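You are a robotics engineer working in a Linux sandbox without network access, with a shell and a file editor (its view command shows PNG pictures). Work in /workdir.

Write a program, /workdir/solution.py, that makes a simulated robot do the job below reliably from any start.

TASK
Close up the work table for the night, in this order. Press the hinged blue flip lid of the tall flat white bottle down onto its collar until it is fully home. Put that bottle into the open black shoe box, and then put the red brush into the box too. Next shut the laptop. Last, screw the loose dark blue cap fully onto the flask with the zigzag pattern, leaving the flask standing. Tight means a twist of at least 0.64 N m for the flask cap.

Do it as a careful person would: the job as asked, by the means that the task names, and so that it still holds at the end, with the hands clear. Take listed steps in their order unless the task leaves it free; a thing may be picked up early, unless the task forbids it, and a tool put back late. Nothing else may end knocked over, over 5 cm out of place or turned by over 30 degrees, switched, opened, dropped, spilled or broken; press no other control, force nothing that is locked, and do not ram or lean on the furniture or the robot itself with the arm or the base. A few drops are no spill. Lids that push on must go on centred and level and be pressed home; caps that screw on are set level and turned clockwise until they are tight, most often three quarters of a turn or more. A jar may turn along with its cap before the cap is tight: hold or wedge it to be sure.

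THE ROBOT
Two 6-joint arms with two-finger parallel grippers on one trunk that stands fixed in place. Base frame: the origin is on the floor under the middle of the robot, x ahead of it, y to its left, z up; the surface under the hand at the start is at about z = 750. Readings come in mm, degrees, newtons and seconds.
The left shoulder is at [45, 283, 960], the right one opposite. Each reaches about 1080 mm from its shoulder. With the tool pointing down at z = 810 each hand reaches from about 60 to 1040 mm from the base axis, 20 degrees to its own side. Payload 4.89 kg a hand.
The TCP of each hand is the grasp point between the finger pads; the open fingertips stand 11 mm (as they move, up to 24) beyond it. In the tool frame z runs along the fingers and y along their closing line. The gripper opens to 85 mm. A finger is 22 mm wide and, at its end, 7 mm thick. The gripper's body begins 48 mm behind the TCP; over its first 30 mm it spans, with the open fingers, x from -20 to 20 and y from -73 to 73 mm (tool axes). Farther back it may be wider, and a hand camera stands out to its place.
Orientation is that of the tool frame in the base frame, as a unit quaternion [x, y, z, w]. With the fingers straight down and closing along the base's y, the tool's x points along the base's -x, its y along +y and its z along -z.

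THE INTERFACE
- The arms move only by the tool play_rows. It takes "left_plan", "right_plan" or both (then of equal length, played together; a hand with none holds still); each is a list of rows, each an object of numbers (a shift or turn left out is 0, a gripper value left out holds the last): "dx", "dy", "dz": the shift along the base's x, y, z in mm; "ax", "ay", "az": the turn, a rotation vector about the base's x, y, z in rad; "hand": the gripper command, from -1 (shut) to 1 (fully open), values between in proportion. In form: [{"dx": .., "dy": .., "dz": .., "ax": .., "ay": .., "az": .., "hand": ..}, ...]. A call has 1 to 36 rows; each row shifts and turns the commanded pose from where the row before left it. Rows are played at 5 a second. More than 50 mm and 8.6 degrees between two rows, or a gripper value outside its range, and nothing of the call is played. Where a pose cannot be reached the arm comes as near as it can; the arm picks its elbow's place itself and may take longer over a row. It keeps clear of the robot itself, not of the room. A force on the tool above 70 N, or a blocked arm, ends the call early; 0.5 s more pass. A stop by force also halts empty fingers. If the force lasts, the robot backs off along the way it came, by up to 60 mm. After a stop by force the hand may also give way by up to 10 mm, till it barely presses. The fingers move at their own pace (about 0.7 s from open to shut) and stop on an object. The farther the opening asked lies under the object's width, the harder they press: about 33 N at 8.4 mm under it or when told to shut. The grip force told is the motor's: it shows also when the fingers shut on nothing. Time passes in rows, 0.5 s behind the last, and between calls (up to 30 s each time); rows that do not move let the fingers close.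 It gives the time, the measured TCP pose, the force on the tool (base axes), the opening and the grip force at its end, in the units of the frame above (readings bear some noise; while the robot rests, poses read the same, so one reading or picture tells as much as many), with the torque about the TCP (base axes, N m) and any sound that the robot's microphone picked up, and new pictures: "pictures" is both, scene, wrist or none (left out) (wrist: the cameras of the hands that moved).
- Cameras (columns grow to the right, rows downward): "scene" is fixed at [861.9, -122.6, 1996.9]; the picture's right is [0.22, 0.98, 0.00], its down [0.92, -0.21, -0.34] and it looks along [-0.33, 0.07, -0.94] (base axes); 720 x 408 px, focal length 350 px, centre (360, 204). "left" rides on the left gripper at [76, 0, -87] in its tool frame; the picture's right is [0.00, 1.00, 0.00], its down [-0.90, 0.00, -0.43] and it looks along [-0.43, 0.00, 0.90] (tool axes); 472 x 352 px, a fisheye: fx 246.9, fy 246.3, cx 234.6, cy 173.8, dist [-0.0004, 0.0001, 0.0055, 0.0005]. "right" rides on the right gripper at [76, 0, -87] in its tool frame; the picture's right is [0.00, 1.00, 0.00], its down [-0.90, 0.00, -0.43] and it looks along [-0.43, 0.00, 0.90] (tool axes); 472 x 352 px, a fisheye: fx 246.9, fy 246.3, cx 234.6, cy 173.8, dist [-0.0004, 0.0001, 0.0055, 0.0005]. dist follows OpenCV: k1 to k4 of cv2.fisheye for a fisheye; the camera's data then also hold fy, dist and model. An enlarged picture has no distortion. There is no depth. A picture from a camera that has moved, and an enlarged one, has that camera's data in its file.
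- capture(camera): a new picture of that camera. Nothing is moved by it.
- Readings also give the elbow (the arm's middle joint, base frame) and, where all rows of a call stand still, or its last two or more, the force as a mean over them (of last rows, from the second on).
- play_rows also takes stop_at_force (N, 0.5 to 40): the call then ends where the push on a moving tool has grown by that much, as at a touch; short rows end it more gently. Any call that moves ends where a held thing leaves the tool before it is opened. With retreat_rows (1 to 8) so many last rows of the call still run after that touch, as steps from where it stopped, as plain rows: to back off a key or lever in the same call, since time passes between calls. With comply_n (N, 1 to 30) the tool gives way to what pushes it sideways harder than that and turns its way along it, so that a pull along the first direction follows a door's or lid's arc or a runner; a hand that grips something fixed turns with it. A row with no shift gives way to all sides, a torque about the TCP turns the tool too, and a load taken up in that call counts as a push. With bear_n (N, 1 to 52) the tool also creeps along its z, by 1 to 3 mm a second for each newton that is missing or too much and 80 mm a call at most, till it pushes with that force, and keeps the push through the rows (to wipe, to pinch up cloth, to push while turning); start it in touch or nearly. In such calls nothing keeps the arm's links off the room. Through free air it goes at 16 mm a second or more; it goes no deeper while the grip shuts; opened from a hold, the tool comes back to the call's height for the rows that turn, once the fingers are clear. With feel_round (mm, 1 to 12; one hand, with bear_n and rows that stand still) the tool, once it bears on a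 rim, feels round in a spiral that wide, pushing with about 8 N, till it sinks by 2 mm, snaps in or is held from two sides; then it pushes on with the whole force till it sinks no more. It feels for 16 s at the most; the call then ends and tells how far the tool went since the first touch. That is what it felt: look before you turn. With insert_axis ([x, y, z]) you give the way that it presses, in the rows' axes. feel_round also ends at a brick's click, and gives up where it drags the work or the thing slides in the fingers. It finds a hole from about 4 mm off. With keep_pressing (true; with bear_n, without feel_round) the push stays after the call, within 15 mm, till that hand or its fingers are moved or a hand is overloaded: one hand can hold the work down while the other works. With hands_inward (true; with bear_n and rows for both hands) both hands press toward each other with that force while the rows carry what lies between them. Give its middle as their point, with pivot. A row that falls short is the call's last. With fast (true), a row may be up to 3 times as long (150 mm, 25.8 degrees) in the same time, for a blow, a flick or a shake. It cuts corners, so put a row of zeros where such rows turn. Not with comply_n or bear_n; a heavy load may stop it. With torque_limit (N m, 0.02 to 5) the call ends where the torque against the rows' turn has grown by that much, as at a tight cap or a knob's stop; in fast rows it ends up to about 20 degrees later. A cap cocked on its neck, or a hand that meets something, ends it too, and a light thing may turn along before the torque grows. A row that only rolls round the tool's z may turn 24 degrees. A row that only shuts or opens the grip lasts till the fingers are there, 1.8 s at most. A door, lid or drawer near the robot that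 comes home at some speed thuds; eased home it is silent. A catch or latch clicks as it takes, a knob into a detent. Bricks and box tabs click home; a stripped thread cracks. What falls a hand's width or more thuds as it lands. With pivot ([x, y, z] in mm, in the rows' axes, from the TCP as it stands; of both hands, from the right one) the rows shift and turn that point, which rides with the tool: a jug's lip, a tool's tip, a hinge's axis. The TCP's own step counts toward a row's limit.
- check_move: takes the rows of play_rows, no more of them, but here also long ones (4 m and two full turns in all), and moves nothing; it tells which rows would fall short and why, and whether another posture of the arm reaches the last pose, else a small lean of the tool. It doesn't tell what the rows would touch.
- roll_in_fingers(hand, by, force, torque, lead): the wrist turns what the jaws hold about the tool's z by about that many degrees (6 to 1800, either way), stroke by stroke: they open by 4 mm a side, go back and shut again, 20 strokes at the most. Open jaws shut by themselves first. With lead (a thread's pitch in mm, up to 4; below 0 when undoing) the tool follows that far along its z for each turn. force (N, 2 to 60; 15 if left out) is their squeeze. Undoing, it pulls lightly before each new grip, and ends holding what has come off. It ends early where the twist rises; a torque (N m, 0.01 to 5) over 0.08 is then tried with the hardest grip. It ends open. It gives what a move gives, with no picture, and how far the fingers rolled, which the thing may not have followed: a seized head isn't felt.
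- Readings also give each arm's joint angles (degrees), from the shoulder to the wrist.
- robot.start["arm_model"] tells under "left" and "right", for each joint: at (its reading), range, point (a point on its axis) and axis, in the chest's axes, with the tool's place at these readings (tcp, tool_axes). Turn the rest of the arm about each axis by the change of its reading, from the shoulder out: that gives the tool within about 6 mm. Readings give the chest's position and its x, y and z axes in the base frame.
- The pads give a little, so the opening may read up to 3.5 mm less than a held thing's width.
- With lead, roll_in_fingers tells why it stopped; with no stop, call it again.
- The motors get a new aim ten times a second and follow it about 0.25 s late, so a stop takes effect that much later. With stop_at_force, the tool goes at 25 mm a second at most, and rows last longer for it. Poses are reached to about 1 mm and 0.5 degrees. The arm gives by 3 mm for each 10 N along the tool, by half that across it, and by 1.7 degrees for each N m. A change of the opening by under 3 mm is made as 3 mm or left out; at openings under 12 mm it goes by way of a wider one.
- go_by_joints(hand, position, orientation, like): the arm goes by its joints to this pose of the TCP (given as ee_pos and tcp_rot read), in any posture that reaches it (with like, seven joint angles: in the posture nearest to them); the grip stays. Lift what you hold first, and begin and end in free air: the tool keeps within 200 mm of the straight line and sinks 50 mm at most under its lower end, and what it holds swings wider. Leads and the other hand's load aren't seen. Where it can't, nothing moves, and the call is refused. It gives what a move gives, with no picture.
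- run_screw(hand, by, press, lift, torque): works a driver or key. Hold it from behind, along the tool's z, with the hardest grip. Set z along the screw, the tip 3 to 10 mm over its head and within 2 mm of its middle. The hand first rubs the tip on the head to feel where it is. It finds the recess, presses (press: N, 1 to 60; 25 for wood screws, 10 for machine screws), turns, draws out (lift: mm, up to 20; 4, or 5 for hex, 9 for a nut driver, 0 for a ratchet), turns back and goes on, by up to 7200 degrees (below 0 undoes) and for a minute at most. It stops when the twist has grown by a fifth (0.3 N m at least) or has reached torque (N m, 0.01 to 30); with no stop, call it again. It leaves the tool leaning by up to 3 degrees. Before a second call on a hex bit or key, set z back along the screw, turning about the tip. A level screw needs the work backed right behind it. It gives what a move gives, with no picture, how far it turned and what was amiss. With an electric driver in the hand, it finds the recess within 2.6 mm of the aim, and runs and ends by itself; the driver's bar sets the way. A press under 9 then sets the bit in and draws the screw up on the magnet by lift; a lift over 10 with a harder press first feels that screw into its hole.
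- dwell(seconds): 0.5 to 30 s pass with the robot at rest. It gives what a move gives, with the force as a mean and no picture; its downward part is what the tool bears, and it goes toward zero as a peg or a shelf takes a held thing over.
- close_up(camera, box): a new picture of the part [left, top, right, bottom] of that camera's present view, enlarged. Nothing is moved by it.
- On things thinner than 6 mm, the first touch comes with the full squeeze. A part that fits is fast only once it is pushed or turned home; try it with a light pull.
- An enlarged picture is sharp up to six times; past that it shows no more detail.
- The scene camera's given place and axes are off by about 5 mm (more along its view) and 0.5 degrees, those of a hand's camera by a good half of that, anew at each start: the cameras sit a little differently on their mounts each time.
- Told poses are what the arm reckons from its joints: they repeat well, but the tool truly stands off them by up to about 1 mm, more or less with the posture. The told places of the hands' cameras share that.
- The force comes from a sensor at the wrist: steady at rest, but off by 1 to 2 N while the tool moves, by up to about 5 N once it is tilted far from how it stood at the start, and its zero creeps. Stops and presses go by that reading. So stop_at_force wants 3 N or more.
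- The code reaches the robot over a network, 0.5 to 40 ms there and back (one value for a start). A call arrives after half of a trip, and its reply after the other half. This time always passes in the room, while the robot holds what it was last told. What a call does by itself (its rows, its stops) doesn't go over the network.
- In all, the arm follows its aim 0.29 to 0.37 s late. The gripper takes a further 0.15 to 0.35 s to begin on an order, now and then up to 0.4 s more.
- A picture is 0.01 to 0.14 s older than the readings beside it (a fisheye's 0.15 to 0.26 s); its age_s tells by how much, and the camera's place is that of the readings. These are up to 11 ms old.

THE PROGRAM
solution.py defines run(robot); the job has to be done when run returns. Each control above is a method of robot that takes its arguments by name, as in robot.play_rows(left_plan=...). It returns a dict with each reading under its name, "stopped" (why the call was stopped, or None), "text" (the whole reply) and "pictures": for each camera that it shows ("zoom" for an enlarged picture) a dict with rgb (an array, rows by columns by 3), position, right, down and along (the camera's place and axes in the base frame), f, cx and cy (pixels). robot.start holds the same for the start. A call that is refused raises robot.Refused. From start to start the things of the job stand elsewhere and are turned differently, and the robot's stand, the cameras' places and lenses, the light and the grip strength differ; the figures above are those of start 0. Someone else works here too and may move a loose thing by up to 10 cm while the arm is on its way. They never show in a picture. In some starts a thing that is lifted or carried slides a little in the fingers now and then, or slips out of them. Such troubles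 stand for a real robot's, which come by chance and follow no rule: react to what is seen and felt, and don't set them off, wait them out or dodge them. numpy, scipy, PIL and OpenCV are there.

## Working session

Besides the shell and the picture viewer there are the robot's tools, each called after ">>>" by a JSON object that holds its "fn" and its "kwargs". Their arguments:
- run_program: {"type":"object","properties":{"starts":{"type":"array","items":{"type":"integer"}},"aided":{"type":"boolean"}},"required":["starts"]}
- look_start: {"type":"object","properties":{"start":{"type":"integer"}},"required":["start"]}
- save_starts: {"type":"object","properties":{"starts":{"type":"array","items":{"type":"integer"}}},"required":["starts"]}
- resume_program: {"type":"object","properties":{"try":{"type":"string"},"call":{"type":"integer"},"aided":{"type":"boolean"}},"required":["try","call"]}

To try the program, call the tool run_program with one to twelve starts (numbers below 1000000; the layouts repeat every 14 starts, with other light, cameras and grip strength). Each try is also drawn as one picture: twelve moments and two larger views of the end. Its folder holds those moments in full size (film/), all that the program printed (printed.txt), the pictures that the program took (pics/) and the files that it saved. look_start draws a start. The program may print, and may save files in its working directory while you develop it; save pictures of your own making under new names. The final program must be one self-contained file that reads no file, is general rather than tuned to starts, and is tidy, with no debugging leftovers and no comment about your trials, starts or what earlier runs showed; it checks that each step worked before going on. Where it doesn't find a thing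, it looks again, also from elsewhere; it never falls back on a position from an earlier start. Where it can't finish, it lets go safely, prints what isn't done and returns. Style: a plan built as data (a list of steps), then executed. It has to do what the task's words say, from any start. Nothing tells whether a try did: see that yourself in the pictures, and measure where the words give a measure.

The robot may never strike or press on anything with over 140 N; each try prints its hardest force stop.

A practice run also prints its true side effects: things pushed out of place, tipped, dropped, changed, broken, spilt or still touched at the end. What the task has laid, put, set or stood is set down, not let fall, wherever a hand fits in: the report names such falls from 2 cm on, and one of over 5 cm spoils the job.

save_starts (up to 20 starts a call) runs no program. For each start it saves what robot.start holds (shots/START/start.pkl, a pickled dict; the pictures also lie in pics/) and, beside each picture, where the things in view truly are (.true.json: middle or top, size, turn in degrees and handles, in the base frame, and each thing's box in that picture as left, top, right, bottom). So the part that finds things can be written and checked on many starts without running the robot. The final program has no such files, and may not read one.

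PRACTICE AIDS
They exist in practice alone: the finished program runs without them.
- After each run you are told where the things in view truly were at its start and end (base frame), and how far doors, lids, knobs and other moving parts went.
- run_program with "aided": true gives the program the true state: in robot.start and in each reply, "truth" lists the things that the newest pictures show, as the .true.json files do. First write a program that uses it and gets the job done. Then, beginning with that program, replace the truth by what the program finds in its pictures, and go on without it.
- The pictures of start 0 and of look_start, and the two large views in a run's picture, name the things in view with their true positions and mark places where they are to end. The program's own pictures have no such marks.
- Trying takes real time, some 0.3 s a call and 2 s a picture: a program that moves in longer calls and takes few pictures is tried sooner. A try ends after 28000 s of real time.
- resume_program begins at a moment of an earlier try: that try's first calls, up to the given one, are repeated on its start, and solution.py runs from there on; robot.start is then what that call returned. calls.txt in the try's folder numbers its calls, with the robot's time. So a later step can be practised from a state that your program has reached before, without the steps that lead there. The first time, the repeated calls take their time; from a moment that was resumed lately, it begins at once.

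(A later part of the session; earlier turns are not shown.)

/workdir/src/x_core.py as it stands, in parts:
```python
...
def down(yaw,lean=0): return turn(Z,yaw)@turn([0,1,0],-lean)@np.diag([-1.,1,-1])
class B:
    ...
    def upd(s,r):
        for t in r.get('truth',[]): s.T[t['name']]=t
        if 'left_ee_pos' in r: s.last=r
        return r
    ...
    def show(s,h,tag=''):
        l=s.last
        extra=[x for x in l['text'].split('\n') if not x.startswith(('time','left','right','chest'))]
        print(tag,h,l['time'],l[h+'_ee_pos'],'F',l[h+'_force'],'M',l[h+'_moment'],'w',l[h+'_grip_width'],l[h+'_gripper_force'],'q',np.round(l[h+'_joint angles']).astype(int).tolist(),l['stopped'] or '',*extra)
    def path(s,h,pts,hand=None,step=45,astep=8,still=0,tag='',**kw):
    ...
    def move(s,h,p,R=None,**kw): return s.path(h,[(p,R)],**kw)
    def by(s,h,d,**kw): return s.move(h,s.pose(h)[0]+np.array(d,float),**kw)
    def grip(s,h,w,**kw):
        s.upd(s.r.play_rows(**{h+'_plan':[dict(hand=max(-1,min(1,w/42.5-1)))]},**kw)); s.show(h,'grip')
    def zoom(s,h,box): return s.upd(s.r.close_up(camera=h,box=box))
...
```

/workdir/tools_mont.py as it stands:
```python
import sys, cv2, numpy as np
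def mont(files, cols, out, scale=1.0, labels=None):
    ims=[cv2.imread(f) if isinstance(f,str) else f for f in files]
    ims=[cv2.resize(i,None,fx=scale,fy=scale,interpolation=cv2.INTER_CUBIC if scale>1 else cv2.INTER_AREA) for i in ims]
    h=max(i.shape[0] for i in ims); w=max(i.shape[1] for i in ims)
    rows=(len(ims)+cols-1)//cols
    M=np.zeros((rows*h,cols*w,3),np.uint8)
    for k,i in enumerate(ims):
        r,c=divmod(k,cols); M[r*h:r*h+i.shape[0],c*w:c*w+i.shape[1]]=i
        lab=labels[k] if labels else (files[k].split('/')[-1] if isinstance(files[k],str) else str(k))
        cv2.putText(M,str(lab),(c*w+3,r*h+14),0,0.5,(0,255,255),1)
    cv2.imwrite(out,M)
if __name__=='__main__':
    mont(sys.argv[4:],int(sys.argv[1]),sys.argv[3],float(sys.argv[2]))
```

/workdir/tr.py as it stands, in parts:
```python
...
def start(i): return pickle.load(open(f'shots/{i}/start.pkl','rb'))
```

>>> {"fn": "run_program", "kwargs": {"starts": [0], "aided": true}}

```text
start 0: the program ran to its end; ended at 93 s after 43 calls; force stops 0; side effects: foam bottle tipped; foam bottle was pushed out of place; picture: runs/007_start0/film.png
truly, at the start (base frame, mm): cream cleaner flip lid middle [360.0, 52.0, 974.0], turned to 110.0 degrees (shut 0.0, open 150.0); cream cleaner middle [385.0, 35.0, 853.0], turned 56.0 degrees; shoe box middle [456.0, 375.0, 808.0], turned -173.0 degrees; red sole brush middle [726.0, 9.0, 770.0], turned 79.0 degrees; laptop lid middle [777.0, 268.0, 866.0], turned to 111.0 degrees (shut 0.0, open 111.0); zigzag-patterned flask middle [522.0, -465.0, 850.0], turned 49.0 degrees; foam cleaner pump middle [696.0, 77.0, 908.0], slid to -0.0 (shut 0.0, open 13.0); flask cap middle [500.0, -350.0, 761.0], turned 90.0 degrees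; pump collar middle [700.0, 79.0, 823.0], turned -60.0 degrees; stiff nylon shoe brush middle [725.0, -408.0, 768.0], turned 99.0 degrees; narrow detail brush middle [732.0, -327.0, 755.0], turned 107.0 degrees
truly, at the end (base frame, mm): cream cleaner flip lid middle [352.0, 363.0, 964.0], turned to -0.0 degrees (shut 0.0, open 150.0); cream cleaner middle [352.0, 363.0, 857.0], turned 96.0 degrees; shoe box middle [456.0, 375.0, 808.0], turned -173.0 degrees; red sole brush middle [650.0, 126.0, 770.0], turned 95.0 degrees; laptop lid middle [923.0, 228.0, 771.0], turned to -0.0 degrees (shut 0.0, open 111.0); zigzag-patterned flask middle [522.0, -465.0, 850.0], turned 49.0 degrees; grey laptop middle [922.0, 228.0, 758.0], turned 75.0 degrees; foam cleaner pump middle [811.0, 25.0, 824.0], slid to -0.0 (shut 0.0, open 13.0); long-handled scouring brush middle [907.0, 35.0, 767.0], turned 85.0 degrees; pump collar middle [738.0, 59.0, 795.0], turned -91.0 degrees; white memory stick middle [920.0, 416.0, 755.0], turned 75.0 degrees; foam cleaner bottle middle [729.0, 63.0, 791.0], turned -91.0 degrees; tongue of the black right trainer middle [978.0, -169.0, 838.0], turned to -0.0 degrees (shut 0.0, open 50.0); black shoelace middle [992.0, -173.0, 809.0]; black right trainer middle [976.0, -169.0, 811.0], turned 68.0 degrees; flask cap middle [500.0, -350.0, 761.0], turned 90.0 degrees
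truly, parts that move: cream cleaner flip lid turns from 0 (shut) to 150 (open) degrees: 110 at the start, -0 to 110 on the way, -0 at the end; laptop lid turns from 0 (shut) to 111 (open) degrees: 111 at the start, -0 to 111 on the way, -0 at the end; foam cleaner pump slides from 0 (shut) to 13 (open) mm: -0 at the start, -0 to -0 on the way, -0 at the end; laptop tab key slides from 0 (shut) to 2 (open) mm: -0 at the start, -0 to -0 on the way, -0 at the end; laptop caps key slides from 0 (shut) to 2 (open) mm: -0 at the start, -0 to -0 on the way, -0 at the end; laptop shift key slides from 0 (shut) to 2 (open) mm: -0 at the start, -0 to -0 on the way, -0 at the end; laptop ctrl key slides from 0 (shut) to 2 (open) mm: -0 at the start, -0 to -0 on the way, -0 at the end; laptop backspace key slides from 0 (shut) to 2 (open) mm: -0 at the start, -0 to -0 on the way, -0 at the end
name': 'laptop lid', 'centre': [869.0, 243.0, 861.0], 'handles': [[923.0, 228.0, 954.0]], 'moves': 'turns', 'axis': [-0.27, -0.96, 0.0], 'pivot': [819.0, 257.0, 766.0], 'now': 58.9, 'shut_open': [0.0, 111.0]}
 left 84.2 [962.9, 216.5, 884.2] F [0.5, 0.0, 0.7] M [0.01, 0.06, 0.03] w 0.0 22.9 q [3, 57, 0, 51, 131, 85, -12] 
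{'name': 'laptop lid', 'centre': [908.0, 232.0, 822.0], 'handles': [[1000.0, 207.0, 874.0]], 'moves': 'turns', 'axis': [-0.27, -0.96, 0.0], 'pivot': [819.0, 257.0, 766.0], 'now': 28.7, 'shut_open': [0.0, 111.0]}
 left 85.9 [979.2, 212.6, 855.4] F [1.2, 0.7, 0.4] M [-0.08, 0.15, -0.03] w 0.0 23.4 q [3, 60, 0, 53, 140, 84, -11] 
{'name': 'laptop lid', 'centre': [916.0, 230.0, 805.0], 'handles': [[1015.0, 203.0, 838.0]], 'moves': 'turns', 'axis': [-0.27, -0.96, 0.0], 'pivot': [819.0, 257.0, 766.0], 'now': 18.4, 'shut_open': [0.0, 111.0]}
 left 87.7 [989.2, 208.8, 832.0] F [1.1, -0.6, 1.2] M [0.08, 0.21, 0.03] w 0.0 26.2 q [3, 62, 0, 55, 150, 83, -11] 
{'name': 'laptop lid', 'centre': [920.0, 229.0, 790.0], 'handles': [[1023.0, 200.0, 809.0]], 'moves': 'turns', 'axis': [-0.27, -0.96, 0.0], 'pivot': [819.0, 257.0, 766.0], 'now': 10.3, 'shut_open': [0.0, 111.0]}
 left 89.2 [993.1, 207.8, 813.4] F [1.3, -0.1, 0.4] M [-0.01, 0.16, 0.01] w 0.0 26.8 q [3, 64, 0, 56, 156, 83, -10] 
{'name': 'laptop lid', 'centre': [922.0, 228.0, 779.0], 'handles': [[1026.0, 200.0, 788.0]], 'moves': 'turns', 'axis': [-0.27, -0.96, 0.0], 'pivot': [819.0, 257.0, 766.0], 'now': 4.5, 'shut_open': [0.0, 111.0]}
 left 91.2 [992.9, 207.6, 798.5] F [2.3, -0.6, 1.2] M [0.04, 0.19, 0.03] w 0.0 22.9 q [3, 65, 0, 56, 158, 83, -10] stopped in row 8 (left hand): the force on the tool changed by as much as was asked; the commanded pose now lies on the row's line, as far along as the tool got stopped in row 8 (left hand): the force on the tool changed by as much as was asked; the commanded pose now lies on the row's line, as far along as the tool got
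{'name': 'laptop lid', 'centre': [923.0, 228.0, 771.0], 'handles': [[1027.0, 199.0, 770.0]], 'moves': 'turns', 'axis': [-0.27, -0.96, 0.0], 'pivot': [819.0, 257.0, 766.0], 'now': -0.0, 'shut_open': [0.0, 111.0]}
 left 92.7 [943.5, 208.1, 947.9] F [1.3, 0.3, -0.7] M [-0.07, 0.09, -0.05] w 0.0 26.6 q [3, 48, 0, 67, 150, 83, -10] 
{'name': 'laptop lid', 'centre': [923.0, 228.0, 771.0], 'handles': [[1027.0, 199.0, 770.0]], 'moves': 'turns', 'axis': [-0.27, -0.96, 0.0], 'pivot': [819.0, 257.0, 766.0], 'now': -0.0, 'shut_open': [0.0, 111.0]}
```

```bash
cd /workdir; head -42 runs/007_start0/printed.txt | sed 's/stopped in row.*asked;//; s/the commanded pose now lies.*got//' | cut -c1-190; python3 tools_mont.py 4 0.8 tmp/m0.png $(ls runs/007_start0/pics/*.png | grep -v 000_ | head -16)
```

```text
grip left 1.8 [507.4, 237.3, 1225.8] F [0.3, 0.0, 0.1] M [-0.01, 0.05, 0.0] w 0.0 26.5 q [6, -2, 0, 80, 78, 90, 6] 
 left 3.9 [334.2, 68.7, 1080.0] F [0.0, 0.1, 1.2] M [-0.02, 0.03, -0.01] w 0.0 26.0 q [34, -8, 0, 107, 98, 90, 2] 
 left 5.0 [333.5, 68.7, 1008.1] F [0.1, -0.2, 0.9] M [0.04, 0.02, 0.0] w 0.0 26.4 q [35, -6, 0, 116, 110, 90, 2] 
 left 9.7 [382.3, 36.2, 997.6] F [-0.5, 0.6, 1.1] M [-0.1, -0.04, 0.0] w 0.0 26.8 q [34, 3, 0, 109, 112, 90, 2] 
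     [385.0, 35.0, 853.0] 56.0 tilt 0 lid 16.9
 left 11.7 [382.7, 36.2, 988.6] F [-1.3, 0.6, 1.7] M [-0.07, -0.15, 0.01] w 0.0 22.7 q [34, 3, 0, 110, 113, 90, 2]  
     [385.0, 35.0, 853.0] 56.0 tilt 0 lid -0.0
bear left 14.0 [382.7, 36.2, 988.3] F [-2.6, 1.1, 29.0] M [0.04, 0.01, 0.0] w 0.0 23.4 q [34, 3, 0, 110, 114, 90, 2] 
     [385.0, 35.0, 853.0] 56.0 tilt 0 lid -0.0
 left 15.1 [381.9, 36.6, 1025.8] F [-0.2, -0.1, 0.5] M [0.02, -0.02, -0.02] w 0.0 26.5 q [34, 1, 0, 106, 108, 90, 2] 
     [385.0, 35.0, 853.0] 56.0 tilt 0 lid -0.0
grip left 16.8 [381.9, 36.5, 1025.9] F [-0.1, 0.0, 0.6] M [-0.01, 0.0, -0.03] w 70.1 0.0 q [34, 1, 0, 106, 108, 90, 2] 
 left 19.9 [385.8, 35.5, 1040.2] F [-0.6, 0.3, 0.5] M [-0.04, -0.06, -0.01] w 70.4 0.0 q [34, 1, 0, 104, 105, 90, 91] 
 left 25.0 [384.6, 34.8, 930.2] F [0.3, 0.3, 1.4] M [-0.04, 0.05, 0.0] w 70.1 0.1 q [34, 7, 0, 115, 122, 90, 91] 
grip left 27.2 [384.8, 34.7, 930.3] F [1.2, -0.3, 1.6] M [0.0, 0.12, 0.01] w 44.5 32.1 q [34, 7, 0, 115, 122, 90, 91] 
 left 29.1 [384.9, 35.0, 960.3] F [-0.2, 0.0, -6.5] M [0.0, -0.03, -0.02] w 44.5 31.3 q [34, 5, 0, 112, 117, 90, 91] 
     [385.0, 36.0, 883.0] 56.0 tilt 0 lid 0.2
 left 30.4 [384.8, 34.9, 1079.7] F [-0.5, 1.0, -6.8] M [-0.13, -0.06, -0.02] w 44.5 31.7 q [34, 0, 0, 99, 99, 90, 91] 
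 left 34.0 [350.8, 362.5, 1080.3] F [0.1, -0.2, -6.2] M [0.03, 0.01, -0.01] w 44.0 31.1 q [-16, -33, 0, 122, 90, 90, 81] 
     [351.0, 363.0, 1002.0] 96.0 tilt 0 lid 0.3
 left 35.4 [351.2, 362.3, 950.6] F [0.1, 0.0, -6.5] M [0.0, 0.01, 0.0] w 44.0 31.1 q [-16, -28, 0, 140, 112, 90, 82] 
 left 37.0 [351.3, 362.5, 934.6] F [0.2, 0.0, -4.3] M [-0.03, 0.03, 0.01] w 44.0 31.4 q [-16, -27, 0, 142, 115, 90, 82]  
     [351.0, 363.0, 857.0] 96.0 tilt 0 lid 0.3
grip left 38.5 [351.2, 362.5, 934.6] F [-0.1, 0.1, 1.0] M [-0.02, 0.0, 0.0] w 70.7 0.1 q [-16, -27, 0, 142, 115, 90, 82] 
 left 39.8 [351.0, 362.6, 1064.1] F [0.0, -0.1, 0.1] M [0.01, 0.01, -0.02] w 70.7 0.0 q [-16, -33, 0, 124, 92, 90, 81] 
     [352.0, 363.0, 857.0] 96.0 tilt 0 lid -0.0
grip left 40.9 [351.0, 362.5, 1064.2] F [0.0, -0.1, -0.1] M [0.01, 0.0, -0.03] w 57.6 0.1 q [-16, -33, 0, 124, 92, 90, 81] 
 left 44.4 [543.1, 44.3, 1054.4] F [0.9, 0.0, 0.3] M [-0.02, 0.15, -0.01] w 57.6 0.1 q [28, 8, 0, 103, 132, 96, 15] 
 left 46.1 [612.2, 30.4, 879.1] F [0.5, 0.6, -0.5] M [-0.11, 0.03, -0.04] w 57.6 0.1 q [26, 28, 0, 105, 155, 95, 13] 
 left 50.8 [649.7, 23.9, 786.4] F [0.6, 0.0, 0.8] M [0.0, 0.11, 0.01] w 57.6 0.1 q [25, 41, 0, 101, 163, 95, 12] 
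grip left 53.1 [649.7, 23.9, 786.4] F [0.4, 0.0, 1.3] M [-0.01, 0.1, 0.0] w 36.8 32.3 q [25, 41, 0, 101, 163, 95, 12] 
 left 54.8 [649.8, 24.2, 806.3] F [0.6, -0.3, -1.1] M [0.01, 0.06, -0.02] w 36.8 32.8 q [25, 39, 0, 101, 161, 95, 12] 
{'name': 'red sole brush', 'centre': [726.0, 9.0, 790.0], 'size': [37.0, 192.0, 40.0], 'yaw': 79.0, 'tilt': 0, 'foot_top_z': [770.0, 810.0]}
 left 55.9 [591.3, 35.9, 866.0] F [0.8, -0.1, -1.2] M [-0.01, 0.1, -0.02] w 36.8 32.2 q [26, 27, 0, 109, 158, 95, 14] 
 left 58.2 [591.2, 35.7, 1066.1] F [1.2, 0.3, -0.8] M [-0.06, 0.17, -0.03] w 36.8 32.3 q [26, 12, 0, 96, 129, 95, 14] 
{'name': 'red sole brush', 'centre': [667.0, 21.0, 1050.0], 'size': [37.0, 192.0, 40.0], 'yaw': 79.0, 'tilt': 0, 'foot_top_z': [1030.0, 1070.0]}
 left 60.5 [579.6, 390.1, 1059.6] F [0.6, -0.4, -0.3] M [0.05, 0.1, 0.02] w 36.8 32.5 q [-17, -7, 0, 117, 129, 80, -26] 
 left 62.6 [600.0, 100.0, 1060.1] F [1.2, 0.1, 0.1] M [-0.03, 0.22, -0.02] w 36.8 32.7 q [20, 9, 0, 101, 132, 93, 8] 
 left 64.5 [560.1, 120.2, 830.6] F [1.2, 0.0, 0.0] M [0.0, 0.2, 0.0] w 36.5 32.9 q [19, 24, 0, 123, 169, 93, 7] 
 left 67.2 [560.4, 120.3, 788.6] F [1.0, -0.3, 1.8] M [0.03, 0.14, 0.0] w 36.5 32.8 q [19, 30, 0, 124, 176, 93, 7]  
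grip left 68.5 [560.4, 120.3, 788.6] F [0.4, -0.3, 0.7] M [0.03, 0.1, 0.03] w 60.0 0.1 q [19, 30, 0, 124, 176, 93, 7] 
 left 70.6 [559.8, 120.2, 1068.1] F [1.1, -0.2, -0.3] M [0.01, 0.14, -0.01] w 60.0 0.1 q [19, 2, 0, 107, 131, 93, 7] 
```

View /workdir/tmp/m0.png

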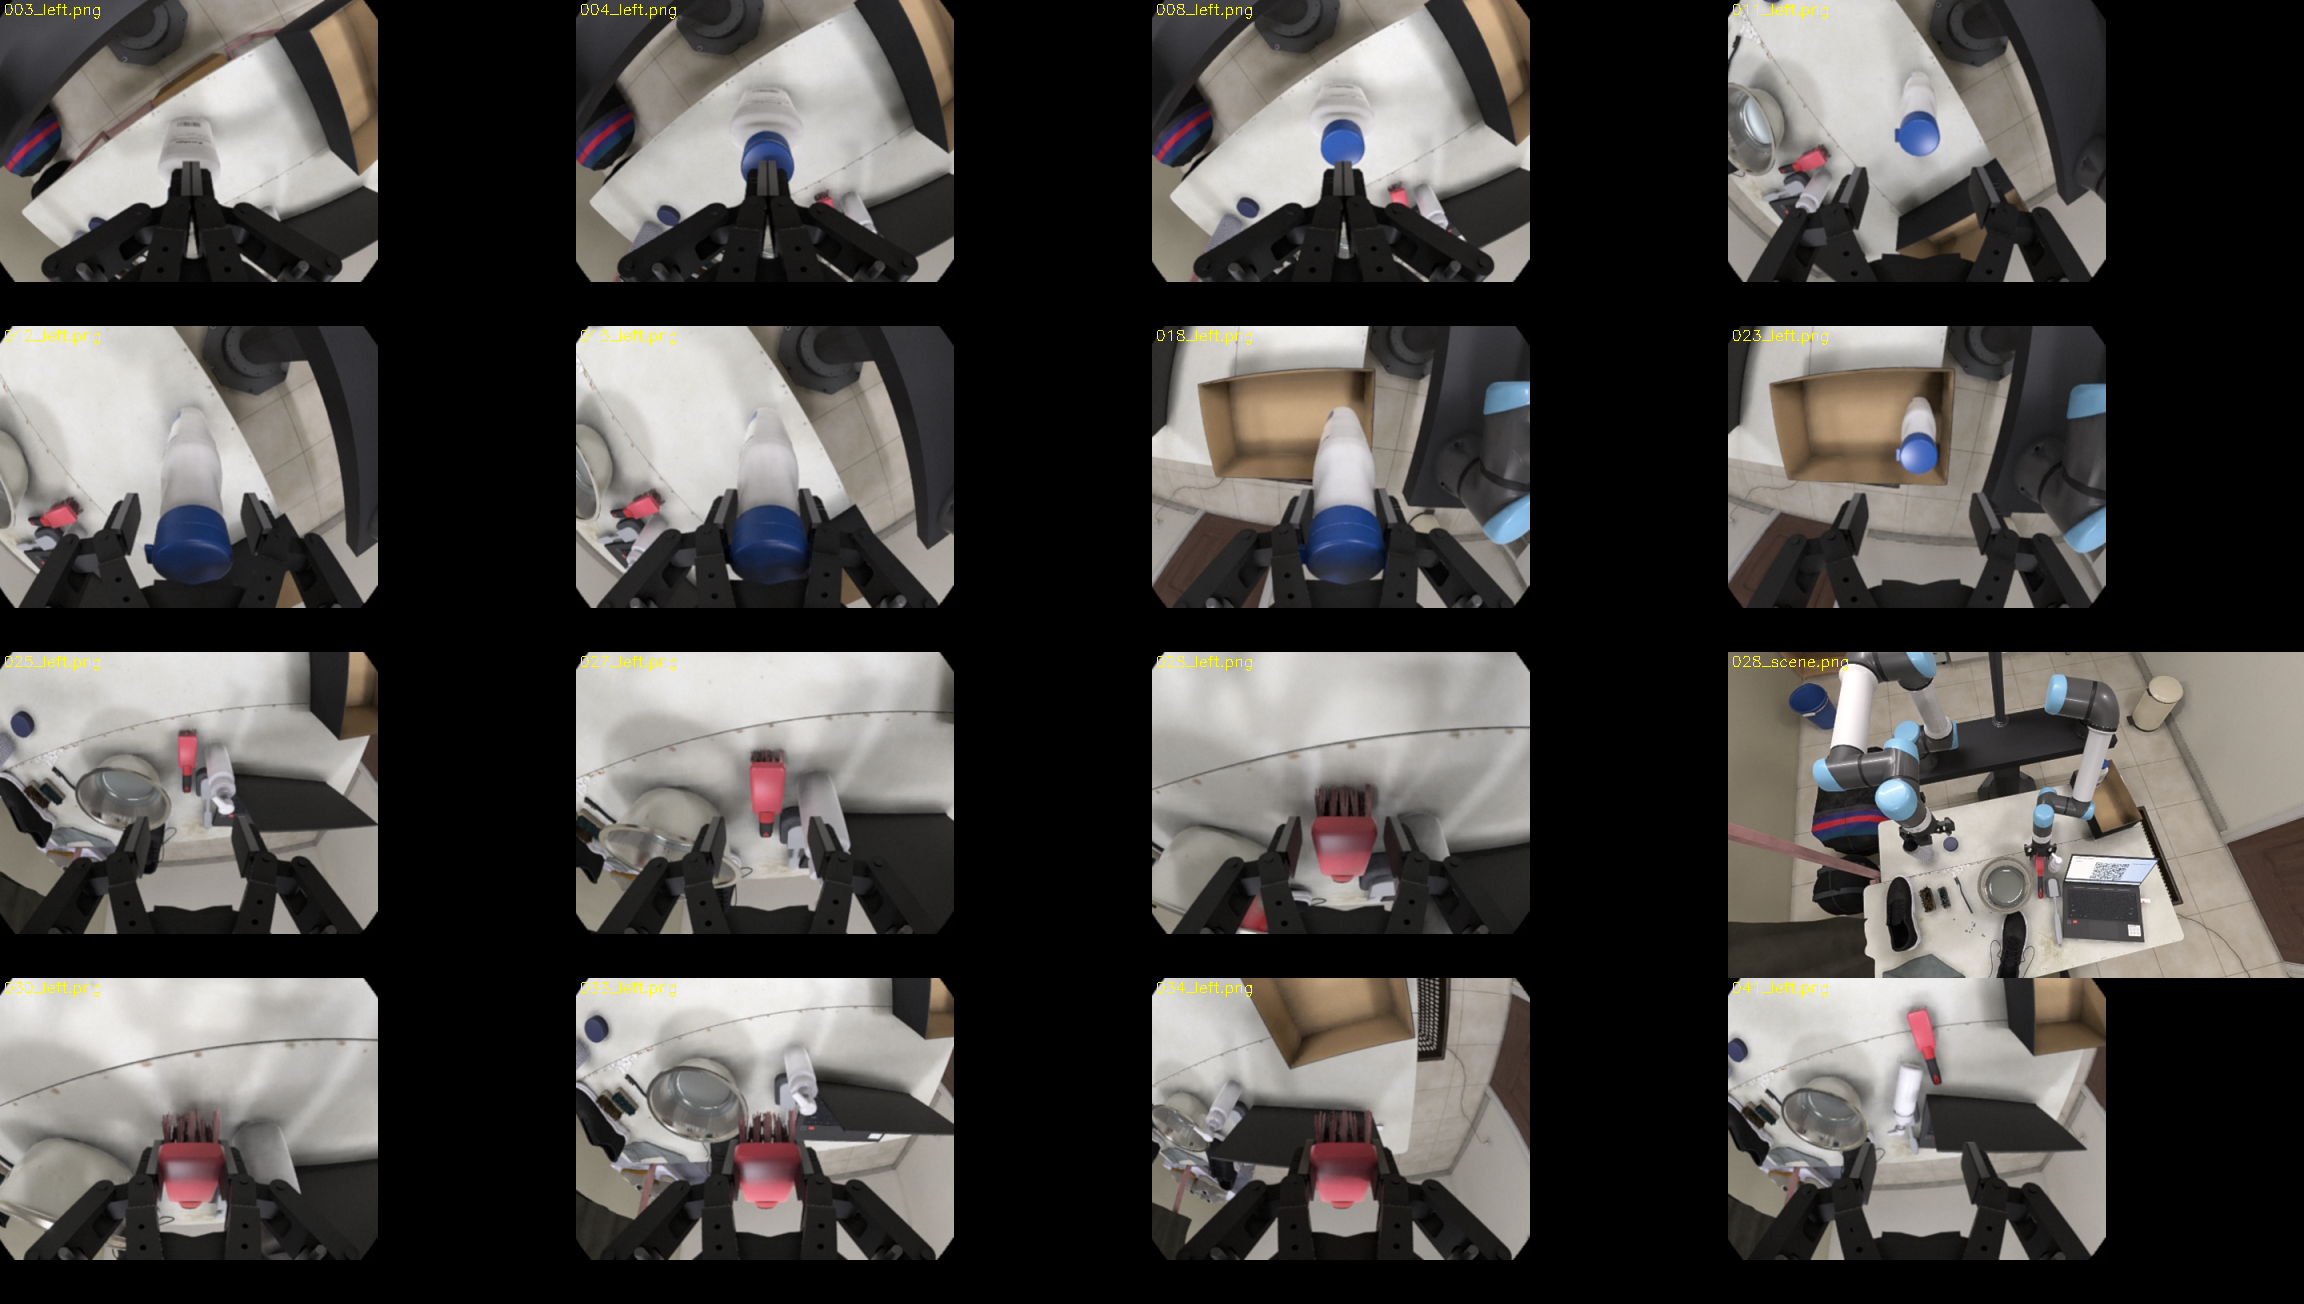

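```bash
cd /workdir; cat > src/a_geometry.py <<'E'
# --------------------------------------------------------------------------- geometry

def unit(v):
    v = np.asarray(v, float)
    return v / max(np.linalg.norm(v), 1e-9)


def wrap(degrees, period=360.0):
    return (degrees + period / 2) % period - period / 2


def heading(degrees):
    return np.array([math.cos(math.radians(degrees)), math.sin(math.radians(degrees)), 0.0])


def azimuth(v):
    return math.degrees(math.atan2(v[1], v[0]))


def at(point, z):
    """The point over or under `point` at the height z."""
    return np.array([point[0], point[1], z], float)


def apart(a, b):
    """Distance between two points as seen from above."""
    return math.hypot(a[0] - b[0], a[1] - b[1])


def cross(a, b):
    return np.array([a[1] * b[2] - a[2] * b[1], a[2] * b[0] - a[0] * b[2], a[0] * b[1] - a[1] * b[0]])


def turn(axis, degrees):
    """Matrix of a turn about an axis."""
    return cv2.Rodrigues(unit(axis) * math.radians(degrees))[0]


def angle_about(axis, a, b):
    """The turn about a unit axis that takes the direction a to b."""
    return math.degrees(math.atan2(axis @ cross(a, b), a @ b - (axis @ a) * (axis @ b)))


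def pointing(yaw, lean=0.0):
    """Tool axes with the fingers down and the camera opposite `yaw`; they then swing by `lean` toward `yaw`."""
    return turn(UP, yaw) @ turn([0, 1, 0], -lean) @ np.diag([-1.0, 1.0, -1.0])


def between(start, end, step=40.0, angle=8.0):
    """Poses on the straight way from one pose to another, without the first."""
    shift = end[0] - start[0]
    spin = Rotation.from_matrix(end[1] @ start[1].T).as_rotvec()
    count = int(max(1, math.ceil(np.linalg.norm(shift) / step), math.ceil(math.degrees(np.linalg.norm(spin)) / angle)))
    return [(start[0] + shift * k / count, cv2.Rodrigues(spin * k / count)[0] @ start[1]) for k in range(1, count + 1)]


class Kinematics:
    """One arm: three parallel pitch joints between a base joint and a two-joint wrist."""

    def __init__(self, model, chest):
        real = [i for i, (low, high) in enumerate(model["range"]) if high > low]
        self.real = real
        self.rest = np.array(model["at"])[real]
        self.limits = np.array(model["range"])[real]
        self.point = np.array(model["point"])[real] + chest
        self.axis = np.array([unit(a) for a in np.array(model["axis"])[real]])
        self.tcp = np.array(model["tcp"]) + chest
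        self.tool = Rotation.from_matrix(np.array(model["tool_axes"]).T).as_matrix()
        self.wrist = self.point[4] + self.axis[4] * ((self.point[5] - self.point[4]) @ self.axis[4])
        self.base = self.point[0]

    def links(self, joints):
        """Shoulder, elbow and the three wrist points at these joint angles."""
        rot, shift, places = np.eye(3), np.zeros(3), []
        for point, axis, change in zip(self.point[:5], self.axis, joints - self.rest):
            places.append(rot @ point + shift)
            rot = rot @ turn(axis, change)
            shift = places[-1] - rot @ point
        return np.array(places[1:] + [rot @ self.wrist + shift])

    def solve(self, position, rot, flipped=False):
        """Joint angles (elbow up) for a pose, or None; `flipped` picks the wrist's other posture."""
        point, axis, pitch_axis = self.point, self.axis, self.axis[1]
        whole = rot @ self.tool.T
        reach = position + whole @ (self.wrist - self.tcp) - self.base
        aside = pitch_axis @ (self.wrist - self.base) / max(math.hypot(*reach[:2]), 1e-6)
        if abs(aside) > 0.9:
            return None
        swing = angle_about(axis[0], pitch_axis, heading(azimuth(reach) + 90 - math.degrees(math.asin(aside))))
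        swung = turn(axis[0], swing)
        roll_axis = swung.T @ whole @ axis[5]
        side = np.sign(axis[4] @ cross(pitch_axis, axis[5])) * (-1 if flipped else 1)
        pitch = angle_about(pitch_axis, axis[4], side * unit(cross(pitch_axis, roll_axis)))
        pitched = turn(pitch_axis, pitch)
        bend = angle_about(axis[4], axis[5], pitched.T @ roll_axis)
        left_over = (swung @ pitched @ turn(axis[4], bend)).T @ whole
        roll = angle_about(axis[5], self.tool[:, 0], left_over @ self.tool[:, 0])
        goal = self.base + swung.T @ reach - pitched @ (self.wrist - point[3]) - point[1]
        upper, fore, goal = (v - pitch_axis * (v @ pitch_axis) for v in (point[2] - point[1], point[3] - point[2], goal))
        cosine = (goal @ goal - upper @ upper - fore @ fore) / (2 * np.linalg.norm(upper) * np.linalg.norm(fore))
        if abs(cosine) > 1:
            return None
        elbow = math.degrees(math.acos(cosine)) - angle_about(pitch_axis, upper, fore)
        shoulder = angle_about(pitch_axis, upper + turn(pitch_axis, elbow) @ fore, goal)
        tilt = (pitch - shoulder - elbow) * np.sign(axis[3] @ pitch_axis)
        middle = self.limits.mean(axis=1)
        return middle + wrap(self.rest + [swing, shoulder, elbow, tilt, bend, roll] - middle)

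    def slack(self, joints):
        """Degrees left to the nearest joint end, stretched elbow or straight wrist."""
        if joints is None:
            return -180.0
        ends = np.minimum(joints - self.limits[:, 0], self.limits[:, 1] - joints)
        return min(ends.min(), ends[2] - 5, joints[2] - 15, abs(joints[4]) - 12)
E
cat > src/_head.py <<'E'
import math
import cv2
import numpy as np
from scipy.spatial.transform import Rotation
UP = np.array([0.0, 0.0, 1.0])
E
cat src/_head.py src/a_geometry.py > tmp/geo.py; cat > tmp/t1.py <<'E'
import sys; sys.path[:0]=['/workdir','/workdir/tmp']
from geo import *; from tr import *
import time
s=start(0); K={h:Kinematics(s['arm_model'][h],np.array(s['chest position'])) for h in ('left','right')}
np.set_printoptions(precision=0,suppress=True,linewidth=160)
print(K['right'].solve(np.array([236.0,-140.6,1002.7]),pointing(56,45)),'[2, -67, 157, 120, 55, -44]')
print(K['left'].solve(np.array([649.7, 23.9, 786.4]),pointing(-11,22)),'[25, 41, 101, 163, 95, 12]')
t=time.time()
for i in range(100): K['left'].solve(np.array([649.7, 23.9, 786.4]),pointing(-11,22))
print((time.time()-t)*10,'ms')
for h,p in (('left',[522,-465,860]),('left',[434,-100,860]),('right',[434,-100,860]),('right',[345,-115,860]),('right',[376,-235,860])):
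    print(h,p)
    for az in (range(-130,21,30) if h=='left' else range(-20,141,30)):
        for fl in (0,1):
            q=K[h].solve(np.array(p,float),pointing(az,68),fl)
            if q is not None: print('  ',az,fl,q,round(K[h].slack(q)),K[h].links(q)[2:].ravel())
E
python3 tmp/t1.py
```

```text
[  2. -67. 157. 121.  55. -44.] [2, -67, 157, 120, 55, -44]
[ 25.  41. 101. 163.  95.  13.] [25, 41, 101, 163, 95, 12]
0.26875734329223633 ms
left [522, -465, 860]
   -100 0 [ 44.  78.  40. 172.  40. -29.] 25 [ 606. -111.  870.  518. -203.  870.  561. -244.  951.]
   -70 0 [ 50.  73.  53. 192.  72.  -8.] 38 [ 518. -143.  859.  420. -224.  859.  445. -254.  951.]
   -70 1 [ 50.  76.  17. -20. -72. 172.] 2 [ 568. -203. 1043.  470. -284. 1043.  445. -254.  951.]
   -40 0 [ 59.  76.  46. 189. 107.   7.] 31 [ 438. -222.  859.  330. -287.  859.  350. -321.  951.]
   -10 0 [ 65.  95.   3. 152. 140.  28.] -12 [ 392. -320.  869.  277. -373.  869.  301. -426.  951.]
left [434, -100, 860]
   -130 0 [  21.   38.   99.   98.   28. -132.] 16 [ 552.  219. 1012.  505.  101. 1012.  578.   72.  951.]
   -130 1 [ 21.  65.  64. 271. -28.  48.] 2 [698. 161. 889. 651.  43. 889. 578.  72. 951.]
   -100 0 [ 21.  41. 121. 186.  24. -63.] 12 [433. 272. 909. 388. 153. 909. 473. 121. 951.]
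   -100 1 [ 21.  45.  89. -22. -24. 117.] 12 [603. 208. 992. 558.  89. 992. 473. 121. 951.]
   -70 0 [ 28.  47. 126. 234.  52. -19.] 33 [374. 246. 863. 315. 133. 863. 357. 111. 951.]
   -70 1 [ 28.  28. 111.  21. -52. 161.] 14 [ 459.  201. 1039.  399.   88. 1039.  357.  111.  951.]
   -40 0 [ 43.  48. 124. 240.  93.   1.] 33 [322. 162. 858. 235.  70. 858. 262.  44. 951.]
   -40 1 [  43.   26.  113.   27.  -93. -179.] -4 [ 377.  111. 1043.  289.   18. 1043.  262.   44.  951.]
   -10 0 [ 57.  49. 114. 222. 133.  22.] 37 [292.  51. 865. 185. -18. 865. 213. -61. 951.]
   -10 1 [  57.   36.   97.   12. -133. -158.] 17 [ 347.  -35. 1037.  241. -104. 1037.  213.  -61.  951.]
   20 0 [ 62.  46. 103. 167. 157.  70.] 13 [ 291.  -34.  919.  179.  -93.  919.  223. -177.  951.]
   20 1 [  62.   58.   62.  -41. -157. -110.] 13 [ 380. -201.  983.  267. -261.  983.  223. -177.  951.]
right [434, -100, 860]
   -20 0 [ 49.  42. 131. 214. 150.  45.] 20 [ 270. -163.  885.  174.  -81.  885.  223.  -23.  951.]
   -20 1 [  49.   33.  107.    1. -150. -135.] 20 [ 369.  -49. 1016.  272.   34. 1016.  223.  -23.  951.]
   10 0 [ 37.  48. 142. 255. 115.  11.] 17 [ 256. -265.  859.  180. -164.  860.  213. -139.  951.]
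   10 1 [  37.   16.  131.   32. -115. -169.] 6 [ 322. -216. 1042.  246. -114. 1042.  213. -139.  951.]
   40 0 [ 11.  51. 150. 266.  63. -12.] 7 [ 245. -377.  860.  221. -252.  860.  262. -244.  951.]
   40 1 [ 11.  10. 139.  35. -63. 168.] 7 [ 327. -361. 1041.  303. -236. 1041.  262. -244.  951.]
   70 0 [ -5.  41. 150. 224.  26. -54.] 9 [ 263. -430.  896.  274. -304.  896.  357. -311.  951.]
   70 1 [ -5.  25. 126.   3. -26. 126.] 14 [ 430. -445. 1005.  441. -318. 1005.  357. -311.  951.]
   100 0 [  -5.   21.  134.  122.   26. -125.] 14 [ 378. -440. 1004.  389. -314. 1004.  473. -321.  951.]
   100 1 [ -5.  47. 106. -59. -26.  55.] 7 [ 546. -455.  897.  557. -328.  897.  473. -321.  951.]
   130 0 [   2.   30.  109.   82.   43. -155.] 20 [ 527. -400. 1035.  524. -273. 1035.  578. -272.  951.]
   130 1 [  2.  57.  89. 269. -43.  25.] 4 [ 636. -397.  867.  633. -270.  867.  578. -272.  951.]
right [345, -115, 860]
   -20 0 [ 59.  37. 140. 203. 155.  62.] 15 [ 196. -181.  907.   87. -115.  907.  134.  -38.  951.]
   -20 1 [  59.   33.  112.   -9. -155. -118.] 15 [289. -27. 994. 181.  39. 994. 134. -38. 951.]
   10 0 [ 47.  51. 150. 263. 124.  16.] 9 [ 186. -274.  861.   93. -187.  861.  124. -154.  951.]
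   10 1 [  47.   11.  138.   32. -124. -164.] 11 [ 248. -207. 1040.  155. -121. 1040.  124. -154.  951.]
   40 0 [ 12.  68. 160. -67.  64. -11.] -1 [ 158. -392.  860.  132. -268.  860.  173. -259.  951.]
   40 1 [ 12.  -0. 152.  37. -64. 169.] 6 [ 240. -375. 1042.  214. -251. 1042.  173. -259.  951.]
   70 0 [-12.  51. 167. 238.  23. -68.] -8 [ 151. -431.  917.  176. -307.  917.  268. -326.  951.]
   70 1 [-12.  21. 140.   1. -23. 112.] 11 [ 335. -469.  985.  360. -345.  985.  268. -326.  951.]
   100 0 [  -9.   11.  147.  119.   29. -133.] 12 [ 287. -449. 1014.  307. -324. 1014.  384. -336.  951.]
   100 1 [ -9.  43. 123. -53. -29.  47.] 13 [ 441. -474.  888.  461. -348.  888.  384. -336.  951.]
   130 0 [  -0.   21.  124.   87.   45. -156.] 19 [ 436. -414. 1035.  436. -287. 1035.  489. -287.  951.]
   130 1 [ -0.  51. 106. 279. -45.  24.] -6 [ 542. -414.  866.  542. -287.  866.  489. -287.  951.]
right [376, -235, 860]
   -20 0 [ 40.  49. 151. 251. 143.  33.] 8 [ 198. -296.  873.  117. -198.  873.  165. -158.  951.]
   -20 1 [  40.   16.  134.   22. -143. -147.] 25 [ 294. -216. 1029.  213. -118. 1029.  165. -158.  951.]
   10 0 [  7.  78. 163. -51.  87.  -1.] -4 [ 132. -404.  858.  118. -278.  858.  155. -274.  951.]
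   10 1 [  7.  -6. 156.  38. -87. 179.] -4 [ 207. -396. 1043.  192. -270. 1043.  155. -274.  951.]
   40 0 [ -48. -149.  177.   34.   22.  -84.] -54 [  43. -391.  941.  137. -306.  941.  204. -379.  951.]
   40 1 [-48.  23. 157.   5. -22.  96.] 2 [ 177. -538.  961.  271. -453.  961.  204. -379.  951.]
   70 0 [ -40.   -1.  161.  120.   29. -134.] -2 [ 159. -494. 1015.  241. -397. 1015.  299. -446.  951.]
   70 1 [-40.  42. 139. -39. -29.  46.] 17 [ 276. -592.  886.  358. -495.  886.  299. -446.  951.]
   100 0 [ -28.   12.  139.   94.   43. -154.] 20 [ 307. -543. 1034.  366. -430. 1034.  415. -456.  951.]
   100 1 [-28.  47. 122. -68. -43.  26.] -2 [ 404. -594.  867.  464. -482.  867.  415. -456.  951.]
   130 0 [ -15.   22.  121.   79.   58. -165.] 10 [ 444. -518. 1040.  478. -395. 1040.  520. -407.  951.]
   130 1 [-15.  52. 106. 274. -58.  15.] -1 [ 529. -541.  861.  563. -419.  861.  520. -407.  951.]
```

```bash
cd /workdir; sed -i "s/extra=\[x for x in l\['text'\].split('\\\\n') if not x.startswith(('time','left','right','chest'))\]/extra=[x[:200] for x in l['text'].split('\\\\n') if not x.startswith(('time','left_','right_','chest','left joints','right joints'))]/; s/,l\['stopped'\] or '',\*extra/,*extra/" src/x_core.py; grep -n extra src/x_core.py; cat > src/e5.py <<'E'
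def run(robot):
    b=B(robot)
    def st():
        for n in ('zigzag-patterned flask','flask cap'):
            t=b.T[n]; print('    ',t['centre'],t['yaw'],'tilt',t['tilt'],t['foot_top_z'],end='')
        print()
    fl=np.array(b.T['zigzag-patterned flask']['centre']); cp=np.array(b.T['flask cap']['centre'])
    h='right'
    b.move(h,[cp[0],cp[1],1050],down(90))
    b.move(h,[cp[0],cp[1],850],pictures='wrist'); b.move(h,[cp[0],cp[1],773],stop_at_force=5)
    b.grip(h,0); b.by(h,[0,0,20],still=3,pictures='wrist'); st()
    b.by(h,[0,0,260]); b.move(h,[fl[0]+40,fl[1]-120,1150],down(0),pictures='wrist')
    h='left'; R=down(-60,68); g=np.array([fl[0],fl[1],860.])-heading(-60)*3
    b.move(h,g-heading(-60)*130+Z*200,R); b.move(h,g-heading(-60)*130,pictures='wrist'); b.move(h,g,stop_at_force=4,pictures='wrist')
    b.grip(h,0); st()
    h='right'
    b.move(h,[fl[0],fl[1],1050],down(0),pictures='wrist'); b.move(h,[fl[0],fl[1],985],pictures='wrist'); st()
    b.zoom('left',[170,200,300,330])
    b.by(h,[0,0,-40],stop_at_force=4,step=4); st()
    b.upd(robot.play_rows(right_plan=[dict(dx=0)]*5,bear_n=10,feel_round=4,pictures='wrist')); b.show(h,'feel'); st()
    for i in range(12):
        b.upd(robot.play_rows(right_plan=[dict(az=-0.13)]*4+[dict(dx=0)]*2,bear_n=8,torque_limit=0.5)); b.show(h,'turn'); b.show('left'); st()
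        if b.last['stopped'] or abs(b.last['right_joint angles'][6])>140: break
    b.upd(robot.roll_in_fingers(hand='right',by=900,force=30,torque=0.9,lead=3)); b.show(h,'roll'); b.show('left'); st()
    b.by(h,[0,0,80],pictures='wrist'); st()
    b.zoom('left',[170,200,300,330])
    b.grip('left',85); b.by('left',-heading(-60)*120,pictures='wrist'); st()
E
cat src/x_core.py src/e5.py > solution.py
```

```text
19:        extra=[x[:200] for x in l['text'].split('\n') if not x.startswith(('time','left_','right_','chest','left joints','right joints'))]
20:        print(tag,h,l['time'],l[h+'_ee_pos'],'F',l[h+'_force'],'M',l[h+'_moment'],'w',l[h+'_grip_width'],l[h+'_gripper_force'],'q',np.round(l[h+'_joint angles']).astype(int).tolist(),*extra)
```

>>> {"fn": "run_program", "kwargs": {"starts": [0], "aided": true}}

```text
start 0: the program ran to its end; ended at 69 s after 27 calls; force stops 0; side effects: none; picture: runs/008_start0/film.png
truly, at the start (base frame, mm): cream cleaner flip lid middle [360.0, 52.0, 974.0], turned to 110.0 degrees (shut 0.0, open 150.0); cream cleaner middle [385.0, 35.0, 853.0], turned 56.0 degrees; shoe box middle [456.0, 375.0, 808.0], turned -173.0 degrees; red sole brush middle [726.0, 9.0, 770.0], turned 79.0 degrees; laptop lid middle [777.0, 268.0, 866.0], turned to 111.0 degrees (shut 0.0, open 111.0); zigzag-patterned flask middle [522.0, -465.0, 850.0], turned 49.0 degrees; foam cleaner pump middle [696.0, 77.0, 908.0], slid to -0.0 (shut 0.0, open 13.0); flask cap middle [500.0, -350.0, 761.0], turned 90.0 degrees; pump collar middle [700.0, 79.0, 823.0], turned -60.0 degrees; stiff nylon shoe brush middle [725.0, -408.0, 768.0], turned 99.0 degrees; narrow detail brush middle [732.0, -327.0, 755.0], turned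 107.0 degrees
truly, at the end (base frame, mm): cream cleaner flip lid middle [-84.0, 266.0, 96.0], turned to 102.6 degrees (shut 0.0, open 150.0); cream cleaner middle [26.0, 211.0, 68.0], turned -117.0 degrees; shoe box middle [456.0, 375.0, 808.0], turned -173.0 degrees; red sole brush middle [726.0, 9.0, 770.0], turned 79.0 degrees; laptop lid middle [777.0, 268.0, 866.0], turned to 111.0 degrees (shut 0.0, open 111.0); zigzag-patterned flask middle [521.0, -465.0, 850.0], turned 47.0 degrees; flask cap middle [500.0, -350.0, 761.0], turned 90.0 degrees; narrow detail brush middle [732.0, -327.0, 755.0], turned 107.0 degrees; stiff nylon shoe brush middle [725.0, -408.0, 768.0], turned 99.0 degrees; horsehair shoe brush middle [721.0, -476.0, 772.0], turned 99.0 degrees; tongue of the black left trainer middle [748.0, -581.0, 838.0], turned to -0.0 degrees (shut 0.0, open 50.0); black left trainer middle [746.0, -579.0, 811.0], turned 98.0 degrees; steel bowl middle [737.0, -143.0, 798.0], turned 90.0 degrees
truly, parts that move: cream cleaner flip lid turns from 0 (shut) to 150 (open) degrees: 110 at the start, 102.6 to 110 on the way, 102.6 at the end; laptop lid turns from 0 (shut) to 111 (open) degrees: 111 at the start, 111 to 111 on the way, 111 at the end; foam cleaner pump slides from 0 (shut) to 13 (open) mm: -0 at the start, -0 to -0 on the way, -0 at the end; tongue of the black left trainer turns from 0 (shut) to 50 (open) degrees: -0 at the start, -0 to -0 on the way, -0 at the end
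t 0 [750.0, 773.0]
turn right 57.6 [525.9, -460.9, 929.2] F [-5.3, 1.0, 7.1] M [0.02, -0.29, 0.1] w 0.0 22.6 q [-22, 2, 0, 121, 124, 90, 68]
 left 57.6 [521.3, -462.0, 860.0] F [7.3, -2.2, 1.6] M [0.11, 0.33, -0.34] w 73.3 32.0 q [53, 72, 0, 54, 194, 83, -2]
     [523.0, -465.0, 850.0] 48.0 tilt 1 [750.0, 951.0]     [500.0, -350.0, 761.0] 90.0 tilt 0 [750.0, 773.0]
turn right 59.5 [526.0, -461.7, 928.9] F [-3.6, 0.0, 9.0] M [0.08, -0.16, 0.14] w 0.0 22.4 q [-22, 3, 0, 120, 123, 90, 97]
 left 59.5 [520.3, -461.6, 859.6] F [4.7, -0.3, 1.2] M [0.0, 0.1, -0.28] w 73.3 31.8 q [53, 72, 0, 54, 194, 84, -3]
     [522.0, -465.0, 850.0] 48.0 tilt 1 [750.0, 951.0]     [500.0, -350.0, 761.0] 90.0 tilt 0 [750.0, 773.0]
turn right 61.4 [525.7, -462.1, 928.7] F [-4.6, -1.2, 8.3] M [0.18, -0.15, 0.15] w 0.0 22.3 q [-22, 3, 0, 120, 123, 90, 127]
 left 61.4 [520.6, -461.0, 860.0] F [4.9, 1.6, 0.8] M [-0.03, 0.26, -0.21] w 73.3 31.9 q [53, 72, 0, 54, 194, 83, -2]
     [522.0, -464.0, 850.0] 48.0 tilt 1 [750.0, 951.0]     [500.0, -350.0, 761.0] 90.0 tilt 0 [750.0, 773.0]
turn right 63.3 [525.6, -462.1, 928.8] F [-3.6, -2.0, 7.5] M [0.24, -0.1, 0.14] w 0.0 22.4 q [-22, 3, 0, 120, 123, 90, 157]
 left 63.3 [520.4, -461.0, 860.0] F [4.6, 2.1, 1.6] M [0.11, 0.31, -0.24] w 73.3 32.0 q [53, 72, 0, 54, 194, 84, -2]
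     [522.0, -464.0, 850.0] 47.0 tilt 1 [750.0, 951.0]     [500.0, -350.0, 761.0] 90.0 tilt 0 [750.0, 773.0]
roll right 65.5 [524.8, -462.0, 929.1] F [-0.2, -0.4, 0.4] M [0.02, -0.05, 0.01] w 0.0 26.6 q [-22, 2, 0, 121, 123, 90, 157] fingers rolled: 0.0 strokes: 0 stopped: the jaws are shut, and hold nothing
 left 65.5 [519.5, -461.5, 859.6] F [2.3, 0.9, 1.3] M [0.18, 0.11, -0.2] w 73.3 31.8 q [53, 72, 0, 54, 194, 84, -3] fingers rolled: 0.0 strokes: 0 stopped: the jaws are shut, and hold nothing
     [522.0, -465.0, 850.0] 47.0 tilt 1 [750.0, 951.0]     [500.0, -350.0, 761.0] 90.0 tilt 0 [750.0, 773.0]
 right 66.6 [524.9, -462.2, 1008.9] F [-0.6, 0.1, 0.0] M [-0.03, -0.09, -0.01] w 0.0 26.2 q [-22, -3, 0, 113, 110, 89, 156]
     [522.0, -465.0, 850.0] 47.0 tilt 1 [750.0, 951.0]     [500.0, -350.0, 761.0] 90.0 tilt 0 [750.0, 773.0]
grip left 67.9 [519.6, -461.7, 859.6] F [2.1, -0.5, 1.5] M [0.17, 0.14, -0.18] w 85.1 0.0 q [53, 72, 0, 54, 194, 84, -3]
 left 69.2 [459.7, -357.9, 859.6] F [1.7, -0.6, 0.6] M [0.08, 0.07, -0.13] w 85.1 0.1 q [52, 60, 0, 84, 212, 83, -3]
     [521.0, -465.0, 850.0] 47.0 tilt 0 [750.0, 950.0]     [500.0, -350.0, 761.0] 90.0 tilt 0 [750.0, 773.0]
```

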